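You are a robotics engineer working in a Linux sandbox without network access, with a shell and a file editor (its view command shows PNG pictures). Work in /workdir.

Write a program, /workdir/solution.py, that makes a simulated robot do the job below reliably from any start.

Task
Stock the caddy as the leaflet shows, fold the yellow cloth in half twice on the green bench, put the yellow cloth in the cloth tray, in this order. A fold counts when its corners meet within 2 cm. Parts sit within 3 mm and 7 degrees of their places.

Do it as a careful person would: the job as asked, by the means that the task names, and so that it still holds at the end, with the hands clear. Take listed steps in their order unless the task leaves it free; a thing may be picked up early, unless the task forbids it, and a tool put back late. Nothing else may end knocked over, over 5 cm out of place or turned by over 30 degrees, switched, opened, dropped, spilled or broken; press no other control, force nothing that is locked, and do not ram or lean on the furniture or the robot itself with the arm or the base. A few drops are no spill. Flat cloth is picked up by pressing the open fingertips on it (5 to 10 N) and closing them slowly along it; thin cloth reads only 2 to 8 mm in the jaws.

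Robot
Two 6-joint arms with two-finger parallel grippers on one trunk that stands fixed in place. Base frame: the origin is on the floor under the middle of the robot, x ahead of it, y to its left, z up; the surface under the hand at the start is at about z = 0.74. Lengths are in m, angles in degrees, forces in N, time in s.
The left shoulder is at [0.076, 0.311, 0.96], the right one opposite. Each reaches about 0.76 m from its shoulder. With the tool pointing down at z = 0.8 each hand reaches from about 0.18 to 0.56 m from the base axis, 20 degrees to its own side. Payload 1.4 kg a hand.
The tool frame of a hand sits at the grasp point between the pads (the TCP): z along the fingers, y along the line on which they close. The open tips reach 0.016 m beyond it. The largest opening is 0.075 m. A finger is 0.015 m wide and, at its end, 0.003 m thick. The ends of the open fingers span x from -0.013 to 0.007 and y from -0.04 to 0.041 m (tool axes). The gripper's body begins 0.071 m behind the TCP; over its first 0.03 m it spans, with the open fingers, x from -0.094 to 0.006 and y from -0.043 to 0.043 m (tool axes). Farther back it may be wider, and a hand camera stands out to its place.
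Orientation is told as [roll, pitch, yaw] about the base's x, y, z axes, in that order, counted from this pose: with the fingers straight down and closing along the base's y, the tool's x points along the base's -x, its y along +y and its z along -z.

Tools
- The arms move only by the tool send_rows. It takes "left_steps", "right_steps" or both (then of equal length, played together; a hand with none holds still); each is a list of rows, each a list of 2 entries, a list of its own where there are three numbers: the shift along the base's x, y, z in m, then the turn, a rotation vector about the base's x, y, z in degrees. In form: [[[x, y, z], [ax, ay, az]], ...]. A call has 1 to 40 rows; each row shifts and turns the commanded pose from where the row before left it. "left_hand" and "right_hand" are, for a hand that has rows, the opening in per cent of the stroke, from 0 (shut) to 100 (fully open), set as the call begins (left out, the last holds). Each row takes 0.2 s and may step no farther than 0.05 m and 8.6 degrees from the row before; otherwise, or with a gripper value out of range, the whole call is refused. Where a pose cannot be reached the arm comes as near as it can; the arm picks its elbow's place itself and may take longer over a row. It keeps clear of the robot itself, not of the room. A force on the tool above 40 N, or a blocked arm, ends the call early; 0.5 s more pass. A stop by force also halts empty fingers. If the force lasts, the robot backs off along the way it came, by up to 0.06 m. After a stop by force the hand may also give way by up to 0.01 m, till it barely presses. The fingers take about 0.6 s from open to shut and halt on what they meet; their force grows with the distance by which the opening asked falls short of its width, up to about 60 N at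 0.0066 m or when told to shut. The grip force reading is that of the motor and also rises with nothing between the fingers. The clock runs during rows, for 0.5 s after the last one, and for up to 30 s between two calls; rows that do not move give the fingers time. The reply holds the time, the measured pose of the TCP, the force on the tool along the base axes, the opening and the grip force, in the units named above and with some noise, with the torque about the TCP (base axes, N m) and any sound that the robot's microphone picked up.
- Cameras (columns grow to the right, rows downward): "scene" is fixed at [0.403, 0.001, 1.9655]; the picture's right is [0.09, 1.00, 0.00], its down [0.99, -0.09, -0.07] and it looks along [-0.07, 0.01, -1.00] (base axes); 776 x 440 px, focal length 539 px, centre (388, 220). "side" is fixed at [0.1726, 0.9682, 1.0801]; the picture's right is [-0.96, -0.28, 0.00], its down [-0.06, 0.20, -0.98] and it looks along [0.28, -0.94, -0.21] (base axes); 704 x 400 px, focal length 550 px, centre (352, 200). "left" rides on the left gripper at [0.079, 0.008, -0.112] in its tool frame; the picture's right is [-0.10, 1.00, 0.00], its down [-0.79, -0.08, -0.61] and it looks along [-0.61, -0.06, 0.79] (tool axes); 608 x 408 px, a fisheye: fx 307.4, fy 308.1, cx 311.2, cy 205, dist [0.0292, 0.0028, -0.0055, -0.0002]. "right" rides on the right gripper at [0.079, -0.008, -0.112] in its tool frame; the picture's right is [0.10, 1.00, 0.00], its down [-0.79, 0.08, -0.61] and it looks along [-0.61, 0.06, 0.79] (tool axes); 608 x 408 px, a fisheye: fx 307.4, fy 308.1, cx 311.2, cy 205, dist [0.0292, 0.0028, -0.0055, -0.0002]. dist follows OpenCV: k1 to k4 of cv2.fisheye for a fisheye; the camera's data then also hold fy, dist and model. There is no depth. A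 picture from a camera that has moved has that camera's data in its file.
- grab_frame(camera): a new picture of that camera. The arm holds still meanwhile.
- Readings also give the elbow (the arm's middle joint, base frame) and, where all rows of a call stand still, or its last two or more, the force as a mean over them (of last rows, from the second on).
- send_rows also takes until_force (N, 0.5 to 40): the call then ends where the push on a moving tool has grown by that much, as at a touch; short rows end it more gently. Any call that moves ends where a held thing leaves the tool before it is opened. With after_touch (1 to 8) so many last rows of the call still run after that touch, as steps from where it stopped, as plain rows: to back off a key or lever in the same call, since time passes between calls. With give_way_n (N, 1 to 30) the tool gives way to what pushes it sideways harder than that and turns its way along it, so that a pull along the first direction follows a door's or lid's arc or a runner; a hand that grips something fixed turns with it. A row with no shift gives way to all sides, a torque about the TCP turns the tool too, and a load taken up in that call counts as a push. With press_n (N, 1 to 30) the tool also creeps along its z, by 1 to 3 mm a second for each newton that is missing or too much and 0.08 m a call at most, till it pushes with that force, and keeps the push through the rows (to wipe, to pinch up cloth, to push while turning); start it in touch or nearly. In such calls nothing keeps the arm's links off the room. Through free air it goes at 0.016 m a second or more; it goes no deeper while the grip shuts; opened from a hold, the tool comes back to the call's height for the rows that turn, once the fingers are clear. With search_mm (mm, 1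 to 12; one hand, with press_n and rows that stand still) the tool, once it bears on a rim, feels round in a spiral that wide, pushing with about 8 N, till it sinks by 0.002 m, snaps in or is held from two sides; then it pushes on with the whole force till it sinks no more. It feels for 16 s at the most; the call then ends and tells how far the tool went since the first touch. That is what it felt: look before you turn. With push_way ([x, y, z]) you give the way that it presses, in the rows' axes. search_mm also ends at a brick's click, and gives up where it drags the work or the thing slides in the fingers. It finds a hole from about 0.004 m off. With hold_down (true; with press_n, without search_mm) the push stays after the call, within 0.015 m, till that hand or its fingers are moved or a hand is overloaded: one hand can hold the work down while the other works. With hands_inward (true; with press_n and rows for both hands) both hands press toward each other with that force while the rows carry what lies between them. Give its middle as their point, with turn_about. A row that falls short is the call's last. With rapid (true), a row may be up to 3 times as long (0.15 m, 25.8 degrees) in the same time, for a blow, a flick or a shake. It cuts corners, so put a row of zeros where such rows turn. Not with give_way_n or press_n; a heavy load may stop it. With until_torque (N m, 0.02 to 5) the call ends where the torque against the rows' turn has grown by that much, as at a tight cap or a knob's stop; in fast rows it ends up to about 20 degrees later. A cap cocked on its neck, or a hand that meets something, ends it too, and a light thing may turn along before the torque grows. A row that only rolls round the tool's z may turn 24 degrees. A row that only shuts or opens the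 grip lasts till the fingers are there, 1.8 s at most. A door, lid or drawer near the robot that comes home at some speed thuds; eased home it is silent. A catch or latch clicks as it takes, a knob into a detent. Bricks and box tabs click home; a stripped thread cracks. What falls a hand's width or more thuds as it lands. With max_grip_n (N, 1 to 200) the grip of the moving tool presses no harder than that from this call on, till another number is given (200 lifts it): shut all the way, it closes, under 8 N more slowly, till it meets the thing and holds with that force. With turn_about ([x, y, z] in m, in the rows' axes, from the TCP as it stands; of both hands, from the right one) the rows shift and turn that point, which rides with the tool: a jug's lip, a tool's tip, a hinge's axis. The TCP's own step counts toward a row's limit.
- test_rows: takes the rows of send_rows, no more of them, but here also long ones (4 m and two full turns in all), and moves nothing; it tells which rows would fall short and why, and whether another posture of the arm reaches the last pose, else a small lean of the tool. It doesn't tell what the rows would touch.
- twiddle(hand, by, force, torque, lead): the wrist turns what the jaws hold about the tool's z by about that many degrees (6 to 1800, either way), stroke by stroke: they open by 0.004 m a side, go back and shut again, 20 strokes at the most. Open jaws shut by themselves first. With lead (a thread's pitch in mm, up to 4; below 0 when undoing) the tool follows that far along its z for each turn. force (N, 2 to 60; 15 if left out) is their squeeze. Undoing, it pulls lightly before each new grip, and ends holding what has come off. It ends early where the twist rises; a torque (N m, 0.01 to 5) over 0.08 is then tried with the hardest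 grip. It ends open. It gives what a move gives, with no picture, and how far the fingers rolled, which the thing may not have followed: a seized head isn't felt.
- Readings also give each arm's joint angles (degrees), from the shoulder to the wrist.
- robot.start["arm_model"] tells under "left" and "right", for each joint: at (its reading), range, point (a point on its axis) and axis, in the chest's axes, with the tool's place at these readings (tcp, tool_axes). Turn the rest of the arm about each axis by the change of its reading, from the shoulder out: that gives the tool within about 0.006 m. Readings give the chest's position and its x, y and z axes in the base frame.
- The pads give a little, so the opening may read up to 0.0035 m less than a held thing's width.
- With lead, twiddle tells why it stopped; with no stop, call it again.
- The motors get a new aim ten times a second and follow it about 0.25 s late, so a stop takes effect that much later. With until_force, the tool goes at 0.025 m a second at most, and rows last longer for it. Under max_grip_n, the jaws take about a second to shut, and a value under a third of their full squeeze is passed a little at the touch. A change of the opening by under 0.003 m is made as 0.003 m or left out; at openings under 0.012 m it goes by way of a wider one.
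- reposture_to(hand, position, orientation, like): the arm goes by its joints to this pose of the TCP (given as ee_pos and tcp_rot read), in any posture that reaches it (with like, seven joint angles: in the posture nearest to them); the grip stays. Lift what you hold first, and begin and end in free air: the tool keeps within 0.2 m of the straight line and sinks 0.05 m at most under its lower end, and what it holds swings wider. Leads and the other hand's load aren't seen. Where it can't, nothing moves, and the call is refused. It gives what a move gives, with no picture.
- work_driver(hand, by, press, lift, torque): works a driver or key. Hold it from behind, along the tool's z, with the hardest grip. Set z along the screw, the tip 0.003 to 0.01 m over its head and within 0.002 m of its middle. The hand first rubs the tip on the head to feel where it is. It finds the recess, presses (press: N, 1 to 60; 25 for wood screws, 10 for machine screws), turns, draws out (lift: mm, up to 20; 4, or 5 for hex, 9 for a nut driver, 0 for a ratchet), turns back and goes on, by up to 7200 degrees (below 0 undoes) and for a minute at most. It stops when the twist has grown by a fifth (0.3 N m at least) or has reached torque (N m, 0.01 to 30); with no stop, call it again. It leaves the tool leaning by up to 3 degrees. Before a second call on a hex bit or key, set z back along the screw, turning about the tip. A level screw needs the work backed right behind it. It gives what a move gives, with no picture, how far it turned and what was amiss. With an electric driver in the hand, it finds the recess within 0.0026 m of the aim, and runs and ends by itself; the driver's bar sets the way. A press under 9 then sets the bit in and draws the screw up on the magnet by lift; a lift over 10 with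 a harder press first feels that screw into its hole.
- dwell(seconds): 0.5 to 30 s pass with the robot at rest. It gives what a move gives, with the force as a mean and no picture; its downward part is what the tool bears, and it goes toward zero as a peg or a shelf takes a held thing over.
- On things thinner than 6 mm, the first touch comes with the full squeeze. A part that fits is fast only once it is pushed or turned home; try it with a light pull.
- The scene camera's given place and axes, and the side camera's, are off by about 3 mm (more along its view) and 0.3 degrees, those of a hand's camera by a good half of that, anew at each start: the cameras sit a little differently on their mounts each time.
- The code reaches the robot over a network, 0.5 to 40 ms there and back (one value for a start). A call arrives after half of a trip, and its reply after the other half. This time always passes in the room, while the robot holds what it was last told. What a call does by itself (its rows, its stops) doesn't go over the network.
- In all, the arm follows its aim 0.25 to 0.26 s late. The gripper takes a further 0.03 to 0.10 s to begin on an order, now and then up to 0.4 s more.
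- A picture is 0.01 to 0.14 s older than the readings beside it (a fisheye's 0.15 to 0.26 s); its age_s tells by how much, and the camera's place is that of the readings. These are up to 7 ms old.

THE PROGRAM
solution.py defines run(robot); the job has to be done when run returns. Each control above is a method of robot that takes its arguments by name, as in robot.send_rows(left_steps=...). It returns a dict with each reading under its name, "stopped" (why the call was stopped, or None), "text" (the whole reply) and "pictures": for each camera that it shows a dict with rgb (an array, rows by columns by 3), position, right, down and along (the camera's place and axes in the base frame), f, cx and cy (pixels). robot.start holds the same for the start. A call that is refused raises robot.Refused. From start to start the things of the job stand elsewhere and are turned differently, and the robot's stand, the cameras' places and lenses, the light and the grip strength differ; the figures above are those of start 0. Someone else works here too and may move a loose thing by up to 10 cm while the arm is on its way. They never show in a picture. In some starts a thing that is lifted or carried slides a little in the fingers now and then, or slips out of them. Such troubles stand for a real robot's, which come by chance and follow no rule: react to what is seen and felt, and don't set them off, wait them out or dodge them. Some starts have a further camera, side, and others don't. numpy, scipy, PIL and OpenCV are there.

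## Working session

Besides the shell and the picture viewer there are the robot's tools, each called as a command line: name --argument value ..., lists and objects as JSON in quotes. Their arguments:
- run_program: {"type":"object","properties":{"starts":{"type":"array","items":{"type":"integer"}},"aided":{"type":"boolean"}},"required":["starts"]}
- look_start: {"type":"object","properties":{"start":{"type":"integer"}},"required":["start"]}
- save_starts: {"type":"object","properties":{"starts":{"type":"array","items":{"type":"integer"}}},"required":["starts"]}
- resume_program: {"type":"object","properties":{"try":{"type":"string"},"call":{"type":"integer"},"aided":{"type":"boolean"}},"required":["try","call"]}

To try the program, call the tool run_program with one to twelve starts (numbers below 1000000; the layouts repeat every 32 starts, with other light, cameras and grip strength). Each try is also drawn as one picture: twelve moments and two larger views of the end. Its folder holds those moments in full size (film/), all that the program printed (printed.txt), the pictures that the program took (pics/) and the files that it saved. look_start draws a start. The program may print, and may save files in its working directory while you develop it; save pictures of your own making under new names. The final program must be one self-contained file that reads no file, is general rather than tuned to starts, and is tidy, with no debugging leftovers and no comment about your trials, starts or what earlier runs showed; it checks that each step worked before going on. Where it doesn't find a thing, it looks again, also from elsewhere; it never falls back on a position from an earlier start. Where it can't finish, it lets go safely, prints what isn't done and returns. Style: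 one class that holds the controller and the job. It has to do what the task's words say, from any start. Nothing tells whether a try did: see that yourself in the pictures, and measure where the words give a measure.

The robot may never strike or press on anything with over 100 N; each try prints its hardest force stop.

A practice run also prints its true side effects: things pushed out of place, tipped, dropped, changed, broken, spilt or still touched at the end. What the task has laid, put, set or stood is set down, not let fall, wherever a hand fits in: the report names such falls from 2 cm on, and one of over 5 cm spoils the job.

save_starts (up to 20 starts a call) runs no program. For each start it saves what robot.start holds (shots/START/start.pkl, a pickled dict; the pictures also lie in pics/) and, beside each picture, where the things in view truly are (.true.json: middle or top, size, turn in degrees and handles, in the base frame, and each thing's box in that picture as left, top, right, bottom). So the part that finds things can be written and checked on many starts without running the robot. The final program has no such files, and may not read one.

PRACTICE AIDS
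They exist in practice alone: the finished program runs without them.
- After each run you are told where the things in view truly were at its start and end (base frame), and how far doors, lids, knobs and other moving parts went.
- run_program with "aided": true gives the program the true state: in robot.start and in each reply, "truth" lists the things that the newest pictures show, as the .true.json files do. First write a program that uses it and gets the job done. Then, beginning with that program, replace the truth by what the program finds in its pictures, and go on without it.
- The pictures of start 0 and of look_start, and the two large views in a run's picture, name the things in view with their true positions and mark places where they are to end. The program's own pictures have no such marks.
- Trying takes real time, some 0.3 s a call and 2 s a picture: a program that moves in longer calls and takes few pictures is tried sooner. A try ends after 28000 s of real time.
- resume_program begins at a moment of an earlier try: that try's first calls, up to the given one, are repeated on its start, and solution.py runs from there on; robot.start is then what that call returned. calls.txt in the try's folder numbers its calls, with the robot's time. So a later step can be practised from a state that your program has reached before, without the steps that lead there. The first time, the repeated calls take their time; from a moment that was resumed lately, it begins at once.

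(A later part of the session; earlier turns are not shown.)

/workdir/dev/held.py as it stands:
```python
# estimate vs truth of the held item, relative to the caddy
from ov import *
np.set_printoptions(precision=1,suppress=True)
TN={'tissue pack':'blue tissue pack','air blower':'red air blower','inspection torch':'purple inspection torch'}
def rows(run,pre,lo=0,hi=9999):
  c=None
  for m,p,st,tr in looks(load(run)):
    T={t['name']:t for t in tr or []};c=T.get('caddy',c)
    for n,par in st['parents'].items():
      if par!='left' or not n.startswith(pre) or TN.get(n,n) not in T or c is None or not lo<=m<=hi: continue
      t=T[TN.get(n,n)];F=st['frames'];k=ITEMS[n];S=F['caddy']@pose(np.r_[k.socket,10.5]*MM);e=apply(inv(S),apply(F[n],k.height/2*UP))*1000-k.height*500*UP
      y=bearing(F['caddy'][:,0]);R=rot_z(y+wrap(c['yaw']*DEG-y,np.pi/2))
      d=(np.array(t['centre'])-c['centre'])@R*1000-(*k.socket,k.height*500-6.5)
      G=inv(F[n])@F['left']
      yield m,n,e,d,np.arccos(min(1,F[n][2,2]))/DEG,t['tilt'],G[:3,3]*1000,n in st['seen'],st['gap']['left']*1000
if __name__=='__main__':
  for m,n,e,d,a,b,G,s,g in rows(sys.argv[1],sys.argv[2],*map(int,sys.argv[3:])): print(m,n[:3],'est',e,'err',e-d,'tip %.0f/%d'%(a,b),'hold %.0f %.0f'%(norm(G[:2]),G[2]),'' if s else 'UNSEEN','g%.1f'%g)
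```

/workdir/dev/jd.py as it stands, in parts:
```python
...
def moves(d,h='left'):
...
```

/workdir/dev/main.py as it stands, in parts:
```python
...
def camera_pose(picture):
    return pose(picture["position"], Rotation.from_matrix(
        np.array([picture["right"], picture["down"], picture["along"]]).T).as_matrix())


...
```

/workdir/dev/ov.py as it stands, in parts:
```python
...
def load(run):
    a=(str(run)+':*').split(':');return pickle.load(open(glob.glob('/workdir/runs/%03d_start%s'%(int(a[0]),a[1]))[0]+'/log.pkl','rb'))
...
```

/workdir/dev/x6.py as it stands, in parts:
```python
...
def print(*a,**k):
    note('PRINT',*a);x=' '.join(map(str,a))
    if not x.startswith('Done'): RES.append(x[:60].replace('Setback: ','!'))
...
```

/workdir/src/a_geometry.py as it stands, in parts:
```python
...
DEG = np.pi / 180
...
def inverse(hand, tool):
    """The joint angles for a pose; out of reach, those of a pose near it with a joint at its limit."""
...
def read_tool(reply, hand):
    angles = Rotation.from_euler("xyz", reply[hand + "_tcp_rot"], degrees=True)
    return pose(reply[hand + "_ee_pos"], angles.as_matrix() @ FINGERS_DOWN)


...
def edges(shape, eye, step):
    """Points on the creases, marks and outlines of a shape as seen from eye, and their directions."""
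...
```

```bash
cd /workdir/dev; grep -h "TRIAL ... 0" ../runs/041_*/log.txt; grep -c SLID ../runs/041_*/log.txt | tr '\n' ' '; grep -h SLID ../runs/041_*/log.txt | cut -c1-120 | head -20; grep -B8 -A3 "out of reach" ../runs/041_start13/log.txt | cut -c1-220 | head -40
```

```text
[178 243] TRIAL swa 0 2 lean 16 dir -180 biasdir 16 reach 0.65 ttilt 1 n 8
[186 250] TRIAL swa 0 0 lean 16 dir 135 biasdir 0 reach 0.51 ttilt 5 n 0
[65 95] TRIAL air 0 2 lean 12 dir 135 biasdir -60 reach 0.67 ttilt 7 n 8
[124 177] TRIAL tis 0 2 lean 20 dir 33 biasdir -14 reach 0.66 ttilt 1 n 3
[241 335] TRIAL swa 0 0 lean 16 dir 90 biasdir 0 reach 0.59 ttilt 4 n 0
[249 346] TRIAL swa 0 0 lean 16 dir 135 biasdir 0 reach 0.59 ttilt 4 n 0
[95 136] TRIAL air 0 2 lean 12 dir 90 biasdir -39 reach 0.49 ttilt 5 n 11
../runs/041_start10/log.txt:6 ../runs/041_start13/log.txt:2 ../runs/041_start17/log.txt:5 ../runs/041_start19/log.txt:7 ../runs/041_start2/log.txt:3 ../runs/041_start27/log.txt:2 ../runs/041_start29/log.txt:3 ../runs/041_start3/log.txt:1 ../runs/041_start31/log.txt:3 ../runs/041_start5/log.txt:2 ../runs/041_start7/log.txt:1 ../runs/041_start8/log.txt:4 [142 193] SLID 0 -8 [-8.5  1.9  1.   0.7  3.2 -0. ] 0.73 0.00 0.68
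[144 194] SLID 0 16 [-0.2  1.5 -0.9  1.5  0.1  0. ] 0.73 0.00 0.67
[176 241] SLID 0 0 [-7.2  1.8  1.5  0.4  2.1  0. ] 0.74 0.68 0.77
[184 252] SLID 0 -8 [-8.4  2.9  1.9  1.9  5.  -0. ] 0.77 0.00 0.71
[186 254] SLID 0 8 [-3.6 -1.5  0.7 -1.9 -0.9  0. ] 0.77 0.59 0.72
[186 254] SLID 0 16 [ 5.9 -3.1  0.7 -3.2 -8.5  0.3] 0.77 0.72 0.74
[168 221] SLID 0 0 [-4.7  4.1  9.3 -1.8 -1.9  0. ] 0.63 0.56 0.66
[182 238] SLID 0 0 [-7.4  6.9  4.1  3.6  4.  -0. ] 0.74 0.58 0.68
[50 74] SLID 9 0 [-4.  -0.   2.8 -0.1  3.4 -0. ] 0.94 0.62 0.86
[112 153] SLID 0 0 [-3.9  2.   3.9  0.5  0.9 -0. ] 0.72 0.62 0.73
[120 161] SLID 0 0 [-3.5  2.1  3.5  0.3  0.7 -0. ] 0.75 0.59 0.70
[140 189] SLID 0 0 [-0.1 -1.6 -1.6 -0.7  0.3 -0. ] 0.70 0.00 0.69
[178 240] SLID 0 8 [ 0.9  0.2  1.6  0.1 -2.9  0. ] 0.72 0.57 0.71
[21 41] SLID 0 0 [-3.5  0.3 -5.9  0.5 -0.7  0. ] 0.67 0.45 0.68
[50 75] SLID 0 0 [-1.1 -0.1 -6.   0.  -0.3  0. ] 0.59 0.47 0.67
[116 167] SLID 0 0 [ 1.3  2.5  1.2 -0.6 -0.3 -0.2] 0.89 0.71 0.80
[149 210] SLID 9 0 [ -6.5  -0.4 -12.6  -0.    0.6  -0. ] 0.00 0.32 0.47
[149 210] SLID 18 0 [-1.1 -0.4 -8.6 -0.2 -0.5 -0. ] 0.00 0.47 0.61
[149 210] SLID 28 0 [ 1.4 -0.3 -0.6 -0.2 -1.3 -0. ] 0.00 0.61 0.70
[252 347] SLID 0 8 [ 0.2  0.7  1.3  0.3 -2.8  0. ] 0.69 0.55 0.66
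[101 139]      at air blower [ 0.2  0.3 -0.3] tip 0.3 F [-0.4  0.2  2.3]
[103 143] << let_go ('air blower',) None gap 50.8
[104 143] look left 1.6s cad 0.71/0.70/1.0; tis 0.86/0.83/1.7; dro 0.82/0.68/0.5; air 0.81/0.80/3.1
[104 143] << insert ('air blower',) None gap 50.8
[104 143] == route finger cot jar tilt 16 None 0.8s
[107 149] look left 2.0s fin 0.73/0.71/1.0
[109 151] look left 1.5s fin 0.72/0.70/1.4
[109 151] find finger cot jar (0.015, False) {'better_than': np.float64(0.797801059312346)} False  []
    TEXT send_rows None ["left hand out of reach, approached as far as the arm can: row 2 (row 2: the arm would meet the robot's body; short by 0.006 m and 0.0 degrees)"]
[112 153] look left 1.4s fin 0.68/0.66/1.4
    TEXT send_rows None ["left hand out of reach, approached as far as the arm can: row 1 (row 1: the arm would meet the robot's body; short by 0.024 m and 0.0 degrees)"]
[114 154] << pick ('finger cot jar',) FAILED a pose is out of reach
PRINT Setback: a pose is out of reach.
[116 157] << regain ('finger cot jar',) None gap 67.9
[116 157] == route finger cot jar tilt 32 None 1.0s
[119 162] look left 1.9s fin 0.76/0.71/1.2
--
[214 278] look left 2.1s cad 0.62/0.59/1.2; tis 0.87/0.79/0.8; air 0.91/0.60/0.4; fin 0.83/0.83/0.5; swa 0.77/0.75/2.3; ins 0.78/0.39/1.0
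[214 278]      at inspection torch [-0.3  1.1  0.2] tip 0.3 F [ 0.  -0.2  3.3]
[216 282] << let_go ('inspection torch',) None gap 29.8
[217 282] look left 1.6s cad 0.63/0.59/1.7; tis 0.90/0.86/1.9; dro 0.86/0.63/0.7; air 0.84/0.81/0.9; fin 0.83/0.82/0.8; swa 0.76/0.75/3.2; ins 0.67/0.66/2.3
[217 282] << insert ('inspection torch',) None gap 29.8
[219 287] look scene 1.5s cad 0.81/0.76/0.9; tra 0.78/0.78/1.6; tis 0.78/0.73/1.2; dro 0.88/0.74/0.8; air 0.86/0.77/1.6; fin 0.84/0.75/0.9; swa 0.93/0.92/1.3; ins 0.82/0.81/0.7
NoneType: None

RES !a pose is out of reach. SOCK ok tYTYdYDYaYAYfYFYsYSYiYIY
```

```bash
cd /workdir/dev; grep -nE "PRINT|route|<<|TRIAL|TEXT|find" ../runs/041_start19/log.txt | cut -c1-190 | sed -n 9,70p
```

```text
13:[8 21] == route air blower tilt 48 None 0.3s
19:[19 34] << pick ('air blower',) True gap 33.8
27:[24 43] << insert ('air blower',) FAILED the caddy has been moved
28:PRINT Setback: the caddy has been moved.
30:[27 47] << regain ('air blower',) None gap 33.7
35:[37 59] << let_go ('air blower',) None gap 50.7
36:[37 59] << set_down ('air blower',) None gap 50.7
37:[37 59] << insert ('air blower',) None gap 50.7
38:[37 59] == route air blower tilt 48 None 0.4s
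44:[48 69] << pick ('air blower',) True gap 34.3
49:[51 75] find caddy (0.14, False) {} False  []
51:[53 79] find caddy () {} False  []
53:[55 83] << search_for ('caddy',) None gap 33.3
63:[65 95] TRIAL air 0 2 lean 12 dir 135 biasdir -60 reach 0.67 ttilt 7 n 8
72:[72 104] TRIAL air 1 0 lean 12 dir 135 biasdir 0 reach 0.67 ttilt 4 n 0
75:[76 110] << let_go ('air blower',) None gap 50.3
77:[77 110] << insert ('air blower',) None gap 50.3
78:[77 110] == route tissue pack tilt 16 [380.  60. 740.] 1.7s
80:[80 116] find tissue pack (0.14, False) {} False  []
82:[82 122] find tissue pack () {} True [513.6 410.3 740. ] ['tis 0.87/0.87/0.5']
83:[82 122] << search_for ('tissue pack',) None gap 35.4
84:[82 122] << pick ('tissue pack',) False gap 35.4
85:[82 122] == route tissue pack tilt 16 [360. 100. 740.] 1.7s
91:[93 139] << pick ('tissue pack',) True gap 18.4
96:[103 151] << let_go ('tissue pack',) None gap 28.4
97:[103 151] << set_down ('tissue pack',) None gap 28.4
98:[103 151] == route tissue pack tilt 48 None 0.0s
104:[114 162] << pick ('tissue pack',) True gap 18.4
116:[124 177] TRIAL tis 0 2 lean 20 dir 33 biasdir -14 reach 0.66 ttilt 1 n 3
123:[130 186] TRIAL tis 1 0 lean 20 dir 33 biasdir 0 reach 0.66 ttilt 1 n 0
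126:[134 192] << let_go ('tissue pack',) None gap 28.2
128:[135 192] << insert ('tissue pack',) None gap 28.2
129:[135 192] == route dropper bottle tilt 48 None 0.3s
132:[140 200] find dropper bottle (0.015, False) {'better_than': np.float64(0.7420862889686918)} False  []
135:    TEXT send_rows stopped in row 4 (left hand): the held thing left the tool; the commanded pose is now the measured one ['stopped in row 4 (left hand): the held thing left the tool; th
136:[146 206] << pick ('dropper bottle',) FAILED stopped in row 4 (left hand): the held thing left the tool; the commanded pose is now the measured one
137:PRINT Setback: stopped in row 4 (left hand): the held thing left the tool; the commanded pose is now the measured one.
142:[149 210] << regain ('dropper bottle',) None gap 18.9
151:[157 226] TRIAL dro 1 2 lean 14 dir 45 biasdir -52 reach 0.66 ttilt 1 n 9
160:[165 237] TRIAL dro 1 0 lean 14 dir 90 biasdir 0 reach 0.66 ttilt 0 n 0
163:[169 243] << let_go ('dropper bottle',) None gap 39.9
165:[170 243] << insert ('dropper bottle',) None gap 39.9
166:[170 243] == route inspection torch tilt 36 None 0.2s
169:[175 250] find inspection torch (0.015, False) {'better_than': np.float64(0.5979272249666936)} False  []
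173:[181 256] << pick ('inspection torch',) True gap 19.7
182:[189 269] TRIAL ins 1 2 lean 18 dir 0 biasdir 121 reach 0.60 ttilt 2 n 10
191:[197 280] TRIAL ins 1 0 lean 18 dir 90 biasdir 0 reach 0.60 ttilt 1 n 0
194:[201 286] << let_go ('inspection torch',) None gap 29.6
196:[202 286] << insert ('inspection torch',) None gap 29.6
197:[202 286] == route swab tube tilt 32 None 0.4s
199:[205 291] find swab tube (0.015, False) {'better_than': np.float64(0.7781994086011863)} False  []
201:[207 293] find swab tube (0.015, False) {'better_than': np.float64(0.7473889288836261)} False  []
205:[213 299] << pick ('swab tube',) True gap 22.3
212:[218 306] << insert ('swab tube',) FAILED the caddy has been moved
213:PRINT Setback: the caddy has been moved.
215:[221 310] << regain ('swab tube',) None gap 22.1
226:[230 322] TRIAL swa 1 2 lean 16 dir 45 biasdir -57 reach 0.59 ttilt 1 n 8
239:[241 335] TRIAL swa 0 0 lean 16 dir 90 biasdir 0 reach 0.59 ttilt 4 n 0
248:[249 346] TRIAL swa 0 0 lean 16 dir 135 biasdir 0 reach 0.59 ttilt 4 n 0
258:[256 355] TRIAL swa 1 0 lean 16 dir 45 biasdir 0 reach 0.59 ttilt 1 n 0
261:[260 360] << let_go ('swab tube',) None gap 32.1
263:[261 360] << insert ('swab tube',) None gap 32.1
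```

```bash
cd /workdir/dev; sed -n '19,27p;44,56p;205,215p' ../runs/041_start19/log.txt | cut -c1-190; python ov.py 41:19 "[21,23,24,50,215,217]" "cols=3"; python held.py 41:19 swa 230 258
```

```text
[19 34] << pick ('air blower',) True gap 33.8
[21 41] SLID 0 0 [-3.5  0.3 -5.9  0.5 -0.7  0. ] 0.67 0.45 0.68
[21 41] look left 2.4s cad 0.51/0.47/2.4; air 0.69/0.66/2.8
[21 41]      at air blower [  0.2 -13.1  24.7] tip 2.7 F [-1.4 -0.2 -1.8]
[23 43] look left 1.6s cad! 0.25/0.14/3.4; air 0.70/0.67/1.6
[23 43]      at air blower [-3.  -1.5 32.6] tip 6.5 F [12.4  2.7 -0.9]
[24 43] look left 1.7s cad! 0.23/0.16/2.5; air 0.68/0.66/0.7
[24 43]      at air blower [-3.5  0.9 35.4] tip 7.0 F [12.4  2.7 -0.9]
[24 43] << insert ('air blower',) FAILED the caddy has been moved
[48 69] << pick ('air blower',) True gap 34.3
[50 75] SLID 0 0 [-1.1 -0.1 -6.   0.  -0.3  0. ] 0.59 0.47 0.67
[50 75] look left 2.0s cad! 0.36/0.35/1.3; air 0.70/0.65/1.5
[50 75]      at air blower [-0.4  1.8 53.2] tip 0.8 F [-13.2  -2.3  -0.9]
[51 75] look left 2.0s cad! 0.39/0.38/2.9; air 0.68/0.64/0.7
[51 75] find caddy (0.14, False) {} False  []
[53 79] look left 1.8s cad! 0.35/0.30/4.1; air 0.66/0.60/0.8; fin! 0.34/0.19/2.6
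[53 79] find caddy () {} False  []
[55 83] look left 2.2s cad 0.72/0.70/1.8; tis 0.89/0.84/1.3; air 0.66/0.60/1.1; fin 0.82/0.81/1.2
[55 83] << search_for ('caddy',) None gap 33.3
[57 86] look left 1.5s cad! 0.34/0.28/3.2; air 0.68/0.64/1.0
[59 87] look left 1.7s cad 0.50/0.48/4.5; air 0.62/0.56/1.7
[59 87]      at air blower [-6.1 -5.  22.6] tip 10.5 F [10.6  1.9 -2.1]
[213 299] << pick ('swab tube',) True gap 22.3
[215 304] look left 2.0s cad 0.66/0.60/3.0; tis 0.86/0.86/1.6; dro 0.83/0.83/1.6; air 0.88/0.84/0.7; fin 0.80/0.80/2.4; swa 0.63/0.58/0.8; ins 0.78/0.77/1.7
[215 304]      at swab tube [ -0.2 -23.7  24.7] tip 5.4 F [ 2.1 -0.4 -2.1]
[217 306] look left 1.7s cad! 0.30/0.17/2.4; tis! 0.32/0.20/3.1; air! 0.24/0.08/2.1; fin! 0.11/0.02/3.2; swa 0.68/0.58/1.6; ins! 0.36/0.00/2.5
[217 306]      at swab tube [-0.7 -0.3 27.1] tip 13.7 F [ 9.1  0.2 -1.5]
[218 306] look left 2.2s cad! 0.31/0.18/1.4; tis! 0.52/0.32/3.3; air! 0.23/0.17/3.3; fin! 0.37/0.00/4.0; swa 0.70/0.59/1.5; ins! 0.30/0.10/1.9
[218 306]      at swab tube [-1.2  5.8 40.7] tip 15.2 F [ 9.1  0.2 -1.5]
[218 306] << insert ('swab tube',) FAILED the caddy has been moved
PRINT Setback: the caddy has been moved.
[221 310] look left 1.7s cad 0.71/0.67/0.7; tis 0.87/0.86/1.4; dro 0.80/0.40/1.0; air 0.91/0.88/0.5; swa 0.72/0.63/0.9; ins 0.75/0.72/1.2
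[221 310] << regain ('swab tube',) None gap 22.1
230 swa est [-1.2  0.1 10.5] err [-1.  -0.2 -0. ] tip 0/1 hold 0 66  g22.1
232 swa est [-1.2  0.4 46.5] err [-1.1 -0.9 -1. ] tip 0/0 hold 0 66  g22.1
234 swa est [ 0.1 -4.2 45.3] err [ -0.9  -9.4 -10.2] tip 17/18 hold 0 66  g22.1
235 swa est [ 0.5  5.  51.3] err [-1.3  6.8  5.8] tip 17/16 hold 1 66  g22.1
237 swa est [ 0.5 -8.9 24.5] err [-0.8  5.9 -0. ] tip 15/14 hold 1 66  g22.1
239 swa est [-0.8  3.4 22.4] err [-1.6  5.1 -1.1] tip 2/2 hold 1 66  g22.1
241 swa est [-0.3 -4.8 37.5] err [-0.8  2.9 -0. ] tip 0/4 hold 1 66  g22.1
243 swa est [ 5.4 -1.5 45.3] err [-1.   8.4  7.8] tip 17/14 hold 1 66  g22.1
245 swa est [ 4.9 -7.3 29.1] err [-1.4  6.7  2.6] tip 16/14 hold 1 66  g22.1
247 swa est [ 1.8  1.3 22.9] err [-1.   2.1 -0.6] tip 1/3 hold 0 66  g22.1
249 swa est [-0.7 -1.5 37.3] err [-1.4  1.3 -0.2] tip 0/4 hold 0 66  g22.1
251 swa est [-6.2 -4.4 41.9] err [ 1.  -4.9 -7.6] tip 16/14 hold 0 66  g22.1
252 swa est [-7.6 -1.  49.5] err [-1.3  3.5  6. ] tip 13/14 hold 0 66  g22.1
254 swa est [-4.1 -9.2 22.8] err [-0.6 -0.6 -0.7] tip 15/17 hold 0 66  g22.1
256 swa est [-1.7 -1.8 11.5] err [-1.5 -1.  -1. ] tip 0/1 hold 0 66  g22.1
258 swa est [-1.  -0.6  0.5] err [-0.9 -1.9 -1. ] tip 0/1 hold 0 67  g22.1
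```

View /workdir/v/a.png

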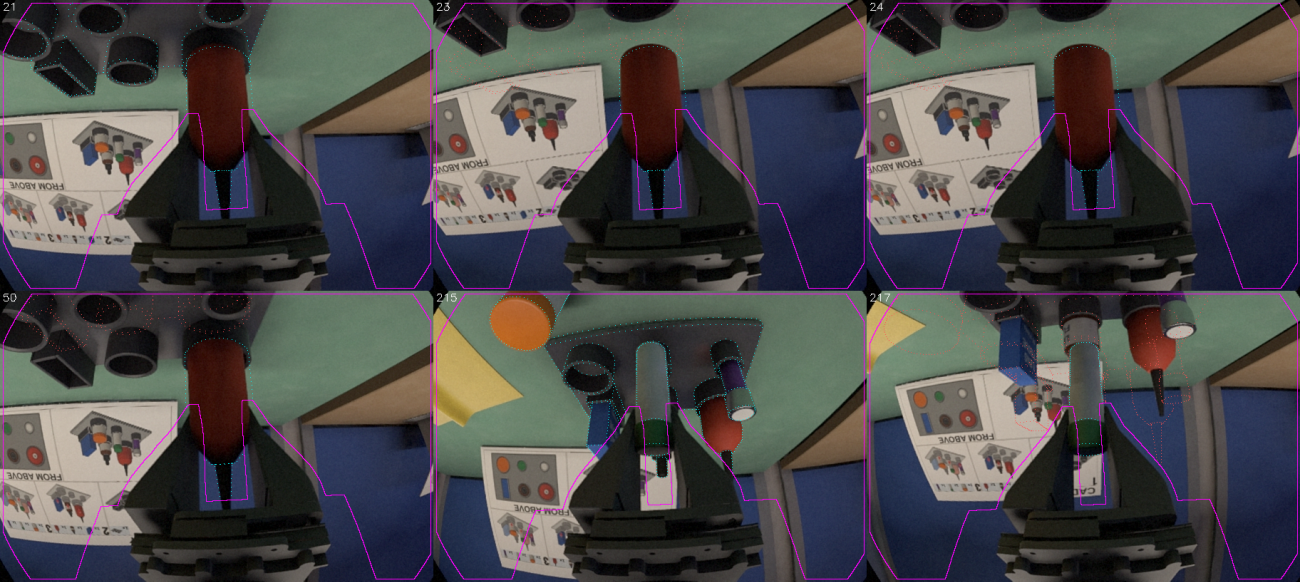

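```bash
cd /workdir/dev; python - <<'E'
from jd import *
for m in moves('/workdir/runs/041_start19'):
    if m and (m['raw'][3]-90<-60 or m['qs'][:,2].min()<-62): print(m['n'],'raw',m['raw'][[1,3,4]]-(0,90,0),'ik',m['q'][1:4],'cmd',m['qs'][-1,1:4],'min',m['qs'][:,2].min().round(1))
log=load('41:19');print([ (j['at'],j['range']) for j in log[0][2]['arm_model']['left']['joints']] if 'joints' in log[0][2]['arm_model']['left'] else log[0][2]['arm_model']['left'])
E
python held.py 41:19 air 19 72 | head -12
```

```text
20 raw [ 70.9 -56.4  27.1] ik [ 71.   -56.56  27.14] cmd [ 69.95 -57.45  26.02] min -65.8
56 raw [ 70.7 -61.2  25.8] ik [ 70.69 -61.15  25.71] cmd [ 71.64 -59.91  26.49] min -59.9
79 raw [ 42.8 -19.8  49.6] ik [ 42.79 -19.75  49.49] cmd [ 42.34 -17.49  48.64] min -65.5
150 raw [ 65.7 -52.2  26.2] ik [ 65.73 -52.26  26.28] cmd [ 63.58 -51.41  24.5 ] min -65.4
214 raw [ 66.  -55.1  48.1] ik [ 65.96 -54.84  47.89] cmd [ 63.62 -55.5   45.83] min -65.6
{'at': [-52.68, 22.44, 0.0, 81.69, 75.18, 90.75, -52.57], 'range': [[-148.0, 173.0], [-88.0, 118.0], [0.0, 0.0], [2.0, 175.0], [-88.0, 88.0], [2.0, 178.0], [-118.0, 118.0]], 'point': [[0.06, 0.3, -0.0409], [0.0721, 0.3159, 0.0], [0.0721, 0.3159, 0.0], [0.1332, 0.396, 0.244], [0.2861, 0.5966, 0.2424], [0.3106, 0.6288, 0.1689], [0.2866, 0.598, 0.1331]], 'axis': [[0.0, 0.0, -1.0], [-0.7953, 0.6063, 0.0], [0.0, 0.0, 0.0], [-0.7953, 0.6063, 0.0], [-0.7953, 0.6063, 0.0], [0.6062, 0.7952, 0.0121], [0.003, -0.0175, 0.9998]], 'slides': [False, False, False, False, False, False, False], 'tcp': [0.2422, 0.6002, 0.0023], 'tool_axes': [[-1.0, -0.002, 0.003], [-0.0019, 0.9998, 0.0176], [-0.003, 0.0175, -0.9998]]}
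19 air est [  48.6 -312.1   15.8] err [-4.7 -3.3  0.8] tip 1/1 hold 2 47  g33.8
21 air est [  0.5 -10.3  24.6] err [-2.   4.5 -0.4] tip 3/5 hold 2 54  g33.7
23 air est [ 4.5 -4.4 32.2] err [ -0.8 -13.5 -28.8] tip 7/6 hold 2 54  g33.7
24 air est [ 4.2 -2.6 35. ] err [ -1.   -9.7 -22. ] tip 7/6 hold 2 54  g33.7
27 air est [ 5.9 -7.6 66.5] err [-1.9  0.4  0.5] tip 6/5 hold 2 54  g33.7
29 air est [ 347.7 -352.3   31.8] err [ 6.6 -4.5  1.8] tip 1/4 hold 2 54  g33.7
31 air est [ 348.7 -354.1    5.6] err [ 6.7 -4.2  1.6] tip 1/4 hold 1 54  g33.7
33 air est [ 348.8 -352.1   -7.2] err [ 6.7 -5.2  1.8] tip 1/4 hold 1 54  g33.7
35 air est [ 351.1 -349.4   -9. ] err [ 6.9 -4.5 -0. ] tip 0/3 hold 1 54  g33.7
46 air est [ 347.7 -351.7   -9.1] err [ 6.5 -4.9  0.9] tip 0/0 hold 1 47  g34.3
48 air est [ 346.6 -352.3   18.5] err [ 5.5 -5.5  0.5] tip 0/0 hold 1 47  g34.3
50 air est [-0.4  1.1 53.2] err [-2.9 13.9 29.2] tip 1/4 hold 1 53  g33.3
```

```bash
cd /workdir/dev; python - <<'E'
from jd import *
log=load('41:19');n=0;np.set_printoptions(precision=1)
mount=inv(read_tool(log[0][2],'left'))@camera_pose(log[0][2]['pictures']['left'])
for k,kw,r in log:
    if k in('state','start'): continue
    n+=1
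    if n in(20,21,22,23,24,49,50,51,56,57,214,215,216,217,218):
        if k=='send_rows': print(n,'%.2f'%r['time'],len(kw['left_steps']),'pos',np.array(r['left_ee_pos'])*1000,r['left_joint angles'],r['left_ft_force'],np.array(kw['left_steps'])[-5:,0,2]*1000)
        else:
            T=camera_pose(r['pictures']['left'])@inv(mount);t={x['name']:x for x in r['truth']}.get('red air blower' if n<100 else 'swab tube')
            print(n,r.get('time'),'pic',T[:3,3]*1000,inverse('left',T)/DEG,r['pictures']['left']['age_s'],np.array(t['centre'])*1000)
E
```

```text
20 41.40 30 pos [719.4 431.3 850.7] [-11.2, 70.9, 0.0, 33.6, 27.1, 89.8, -1.8] [-1.4, -0.2, -1.8] [-4.9 -5.2 -5.4 -9.   0. ]
21 None pic [719.5 431.1 849.9] [ 11.2  71.2 -56.8  27.2  -0.3   1.8] 0.222 [711. 421. 833.]
22 43.00 3 pos [724.6 423.  857.9] [-9.2, 64.4, 0.0, 48.5, 13.0, 94.0, -3.8] [12.4, 2.7, -0.9] [2.2 2.2 0. ]
23 None pic [725.5 422.6 859.1] [  9.2  64.5 -41.8  13.    4.    3.8] 0.217 [735. 419. 869.]
24 None pic [727.4 423.1 862.2] [  9.2  64.5 -42.2  12.8   4.1   3.8] 0.23 [733. 419. 865.]
49 74.60 23 pos [729.5 432.7 873.2] [-11.1, 69.3, 0.0, 34.0, 24.5, 90.0, -1.2] [-13.2, -2.3, -0.9] [0.6 0.4 0.3 0.1 0. ]
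50 None pic [728.8 432.4 872.1] [ 11.1  69.5 -56.2  24.7  -0.    1.1] 0.223 [713. 421. 832.]
51 None pic [727.2 431.9 869.8] [ 11.1  69.6 -56.4  25.3   0.    1.1] 0.246 [717. 422. 845.]
56 85.60 10 pos [738.9 431.1 891.3] [-10.7, 70.7, 0.0, 28.8, 25.8, 90.6, -1.5] [-12.2, -1.9, -0.3] [-6.6 -7.  -7.2 -7.4  0. ]
57 None pic [739.1 431.3 891.4] [ 10.7  70.8 -61.4  25.8   0.5   1.5] 0.214 [714. 422. 831.]
214 304.10 22 pos [656.1 361.4 850.8] [-6.5, 66.0, 0.0, 34.9, 48.1, 86.2, -5.9] [2.1, -0.4, -2.1] [ -2.6  -3.   -3.4 -14.8   0. ]
215 None pic [656.2 361.1 850.6] [  6.5  66.1 -55.2  48.1  -3.8   5.9] 0.216 [644. 354. 814.]
216 305.80 4 pos [653.  361.8 855.1] [-6.9, 45.8, 0.0, 81.4, 2.9, 85.3, -5.4] [9.1, 0.2, -1.5] [-1.2 -1.2 -1.2  0. ]
217 None pic [652.7 361.5 854.9] [ 6.8 45.8 -8.5  2.8 -4.7  5.3] 0.241 [688. 359. 856.]
218 None pic [657.1 362.  869.1] [ 6.8 44.7 -8.6  2.2 -4.7  5.3] 0.234 [683. 359. 857.]
```

```bash
cd /workdir/dev; cat > sway.py <<'E'
from jd import *
import re
np.set_printoptions(precision=1)
R=[]
for d in sorted(glob.glob('/workdir/runs/%03d_*'%int(sys.argv[1]))):
    txt=open(d+'/log.txt').read();L={int(m[1]):m[2] for m in re.finditer(r'\[(\d+) \d+\] look left \S+ (.*)',txt)}
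    for m in moves(d):
        if m and m['n']+1 in L:
            dq=abs(np.diff(m['qs'],axis=0))[-4:,1:4].max();sur=[float(x) for x in re.findall(r'/(\d+\.\d)(?:;|$)',L[m['n']+1])]
            R.append((dq,m['qs'][-8:,2].min(),norm(m['F'][:2]),max(sur,default=0),'cad!' in L[m['n']+1],int(d.split('start')[1]),m['n']))
R=np.array(R)
for k,edges in((0,(0,2,4,6,8,10,14,30)),(1,(-70,-60,-55,-50,-40,-20,90)),(2,(0,1,2,3,4,6,9,30))):
    for lo,hi in zip(edges,edges[1:]):
        s=(R[:,k]>=lo)&(R[:,k]<hi)
        if s.any(): print('dq elbow F'.split()[k],lo,hi,s.sum(),'F %.1f'%R[s,2].mean(),'sur %.1f'%R[s,3].mean(),'miss',int(R[s,4].sum()))
print(R[R[:,2]>4.5])
E
python sway.py 41
```

```text
dq 0 2 515 F 2.0 sur 1.9 miss 7
dq 2 4 303 F 2.2 sur 1.9 miss 3
dq 4 6 170 F 4.1 sur 2.1 miss 5
dq 6 8 62 F 4.6 sur 2.0 miss 0
dq 8 10 40 F 4.4 sur 2.1 miss 0
dq 10 14 50 F 5.5 sur 2.0 miss 3
dq 14 30 58 F 5.5 sur 2.2 miss 10
elbow -70 -60 21 F 5.4 sur 2.5 miss 2
elbow -60 -55 16 F 7.4 sur 2.6 miss 4
elbow -55 -50 30 F 5.7 sur 2.5 miss 8
elbow -50 -40 128 F 4.6 sur 2.1 miss 5
elbow -40 -20 293 F 3.7 sur 2.0 miss 1
elbow -20 90 710 F 1.9 sur 1.9 miss 8
F 0 1 367 F 0.6 sur 1.9 miss 5
F 1 2 245 F 1.4 sur 1.9 miss 4
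F 2 3 113 F 2.5 sur 2.1 miss 0
F 3 4 110 F 3.5 sur 2.0 miss 2
F 4 6 216 F 4.9 sur 1.9 miss 2
F 6 9 117 F 7.0 sur 2.2 miss 7
F 9 30 30 F 11.1 sur 2.6 miss 8
[[  3.6 -43.7   4.8 ...   0.   10.   20. ]
 [ 15.1 -42.2   5.6 ...   0.   10.   22. ]
 [  6.  -35.1   6.5 ...   0.   10.   26. ]
 ...
 [  2.6 -29.    5.1 ...   0.    8.  132. ]
 [  1.1 -16.1   7.6 ...   0.    8.  134. ]
 [  2.4  -5.5   4.6 ...   0.    8.  196. ]]
```

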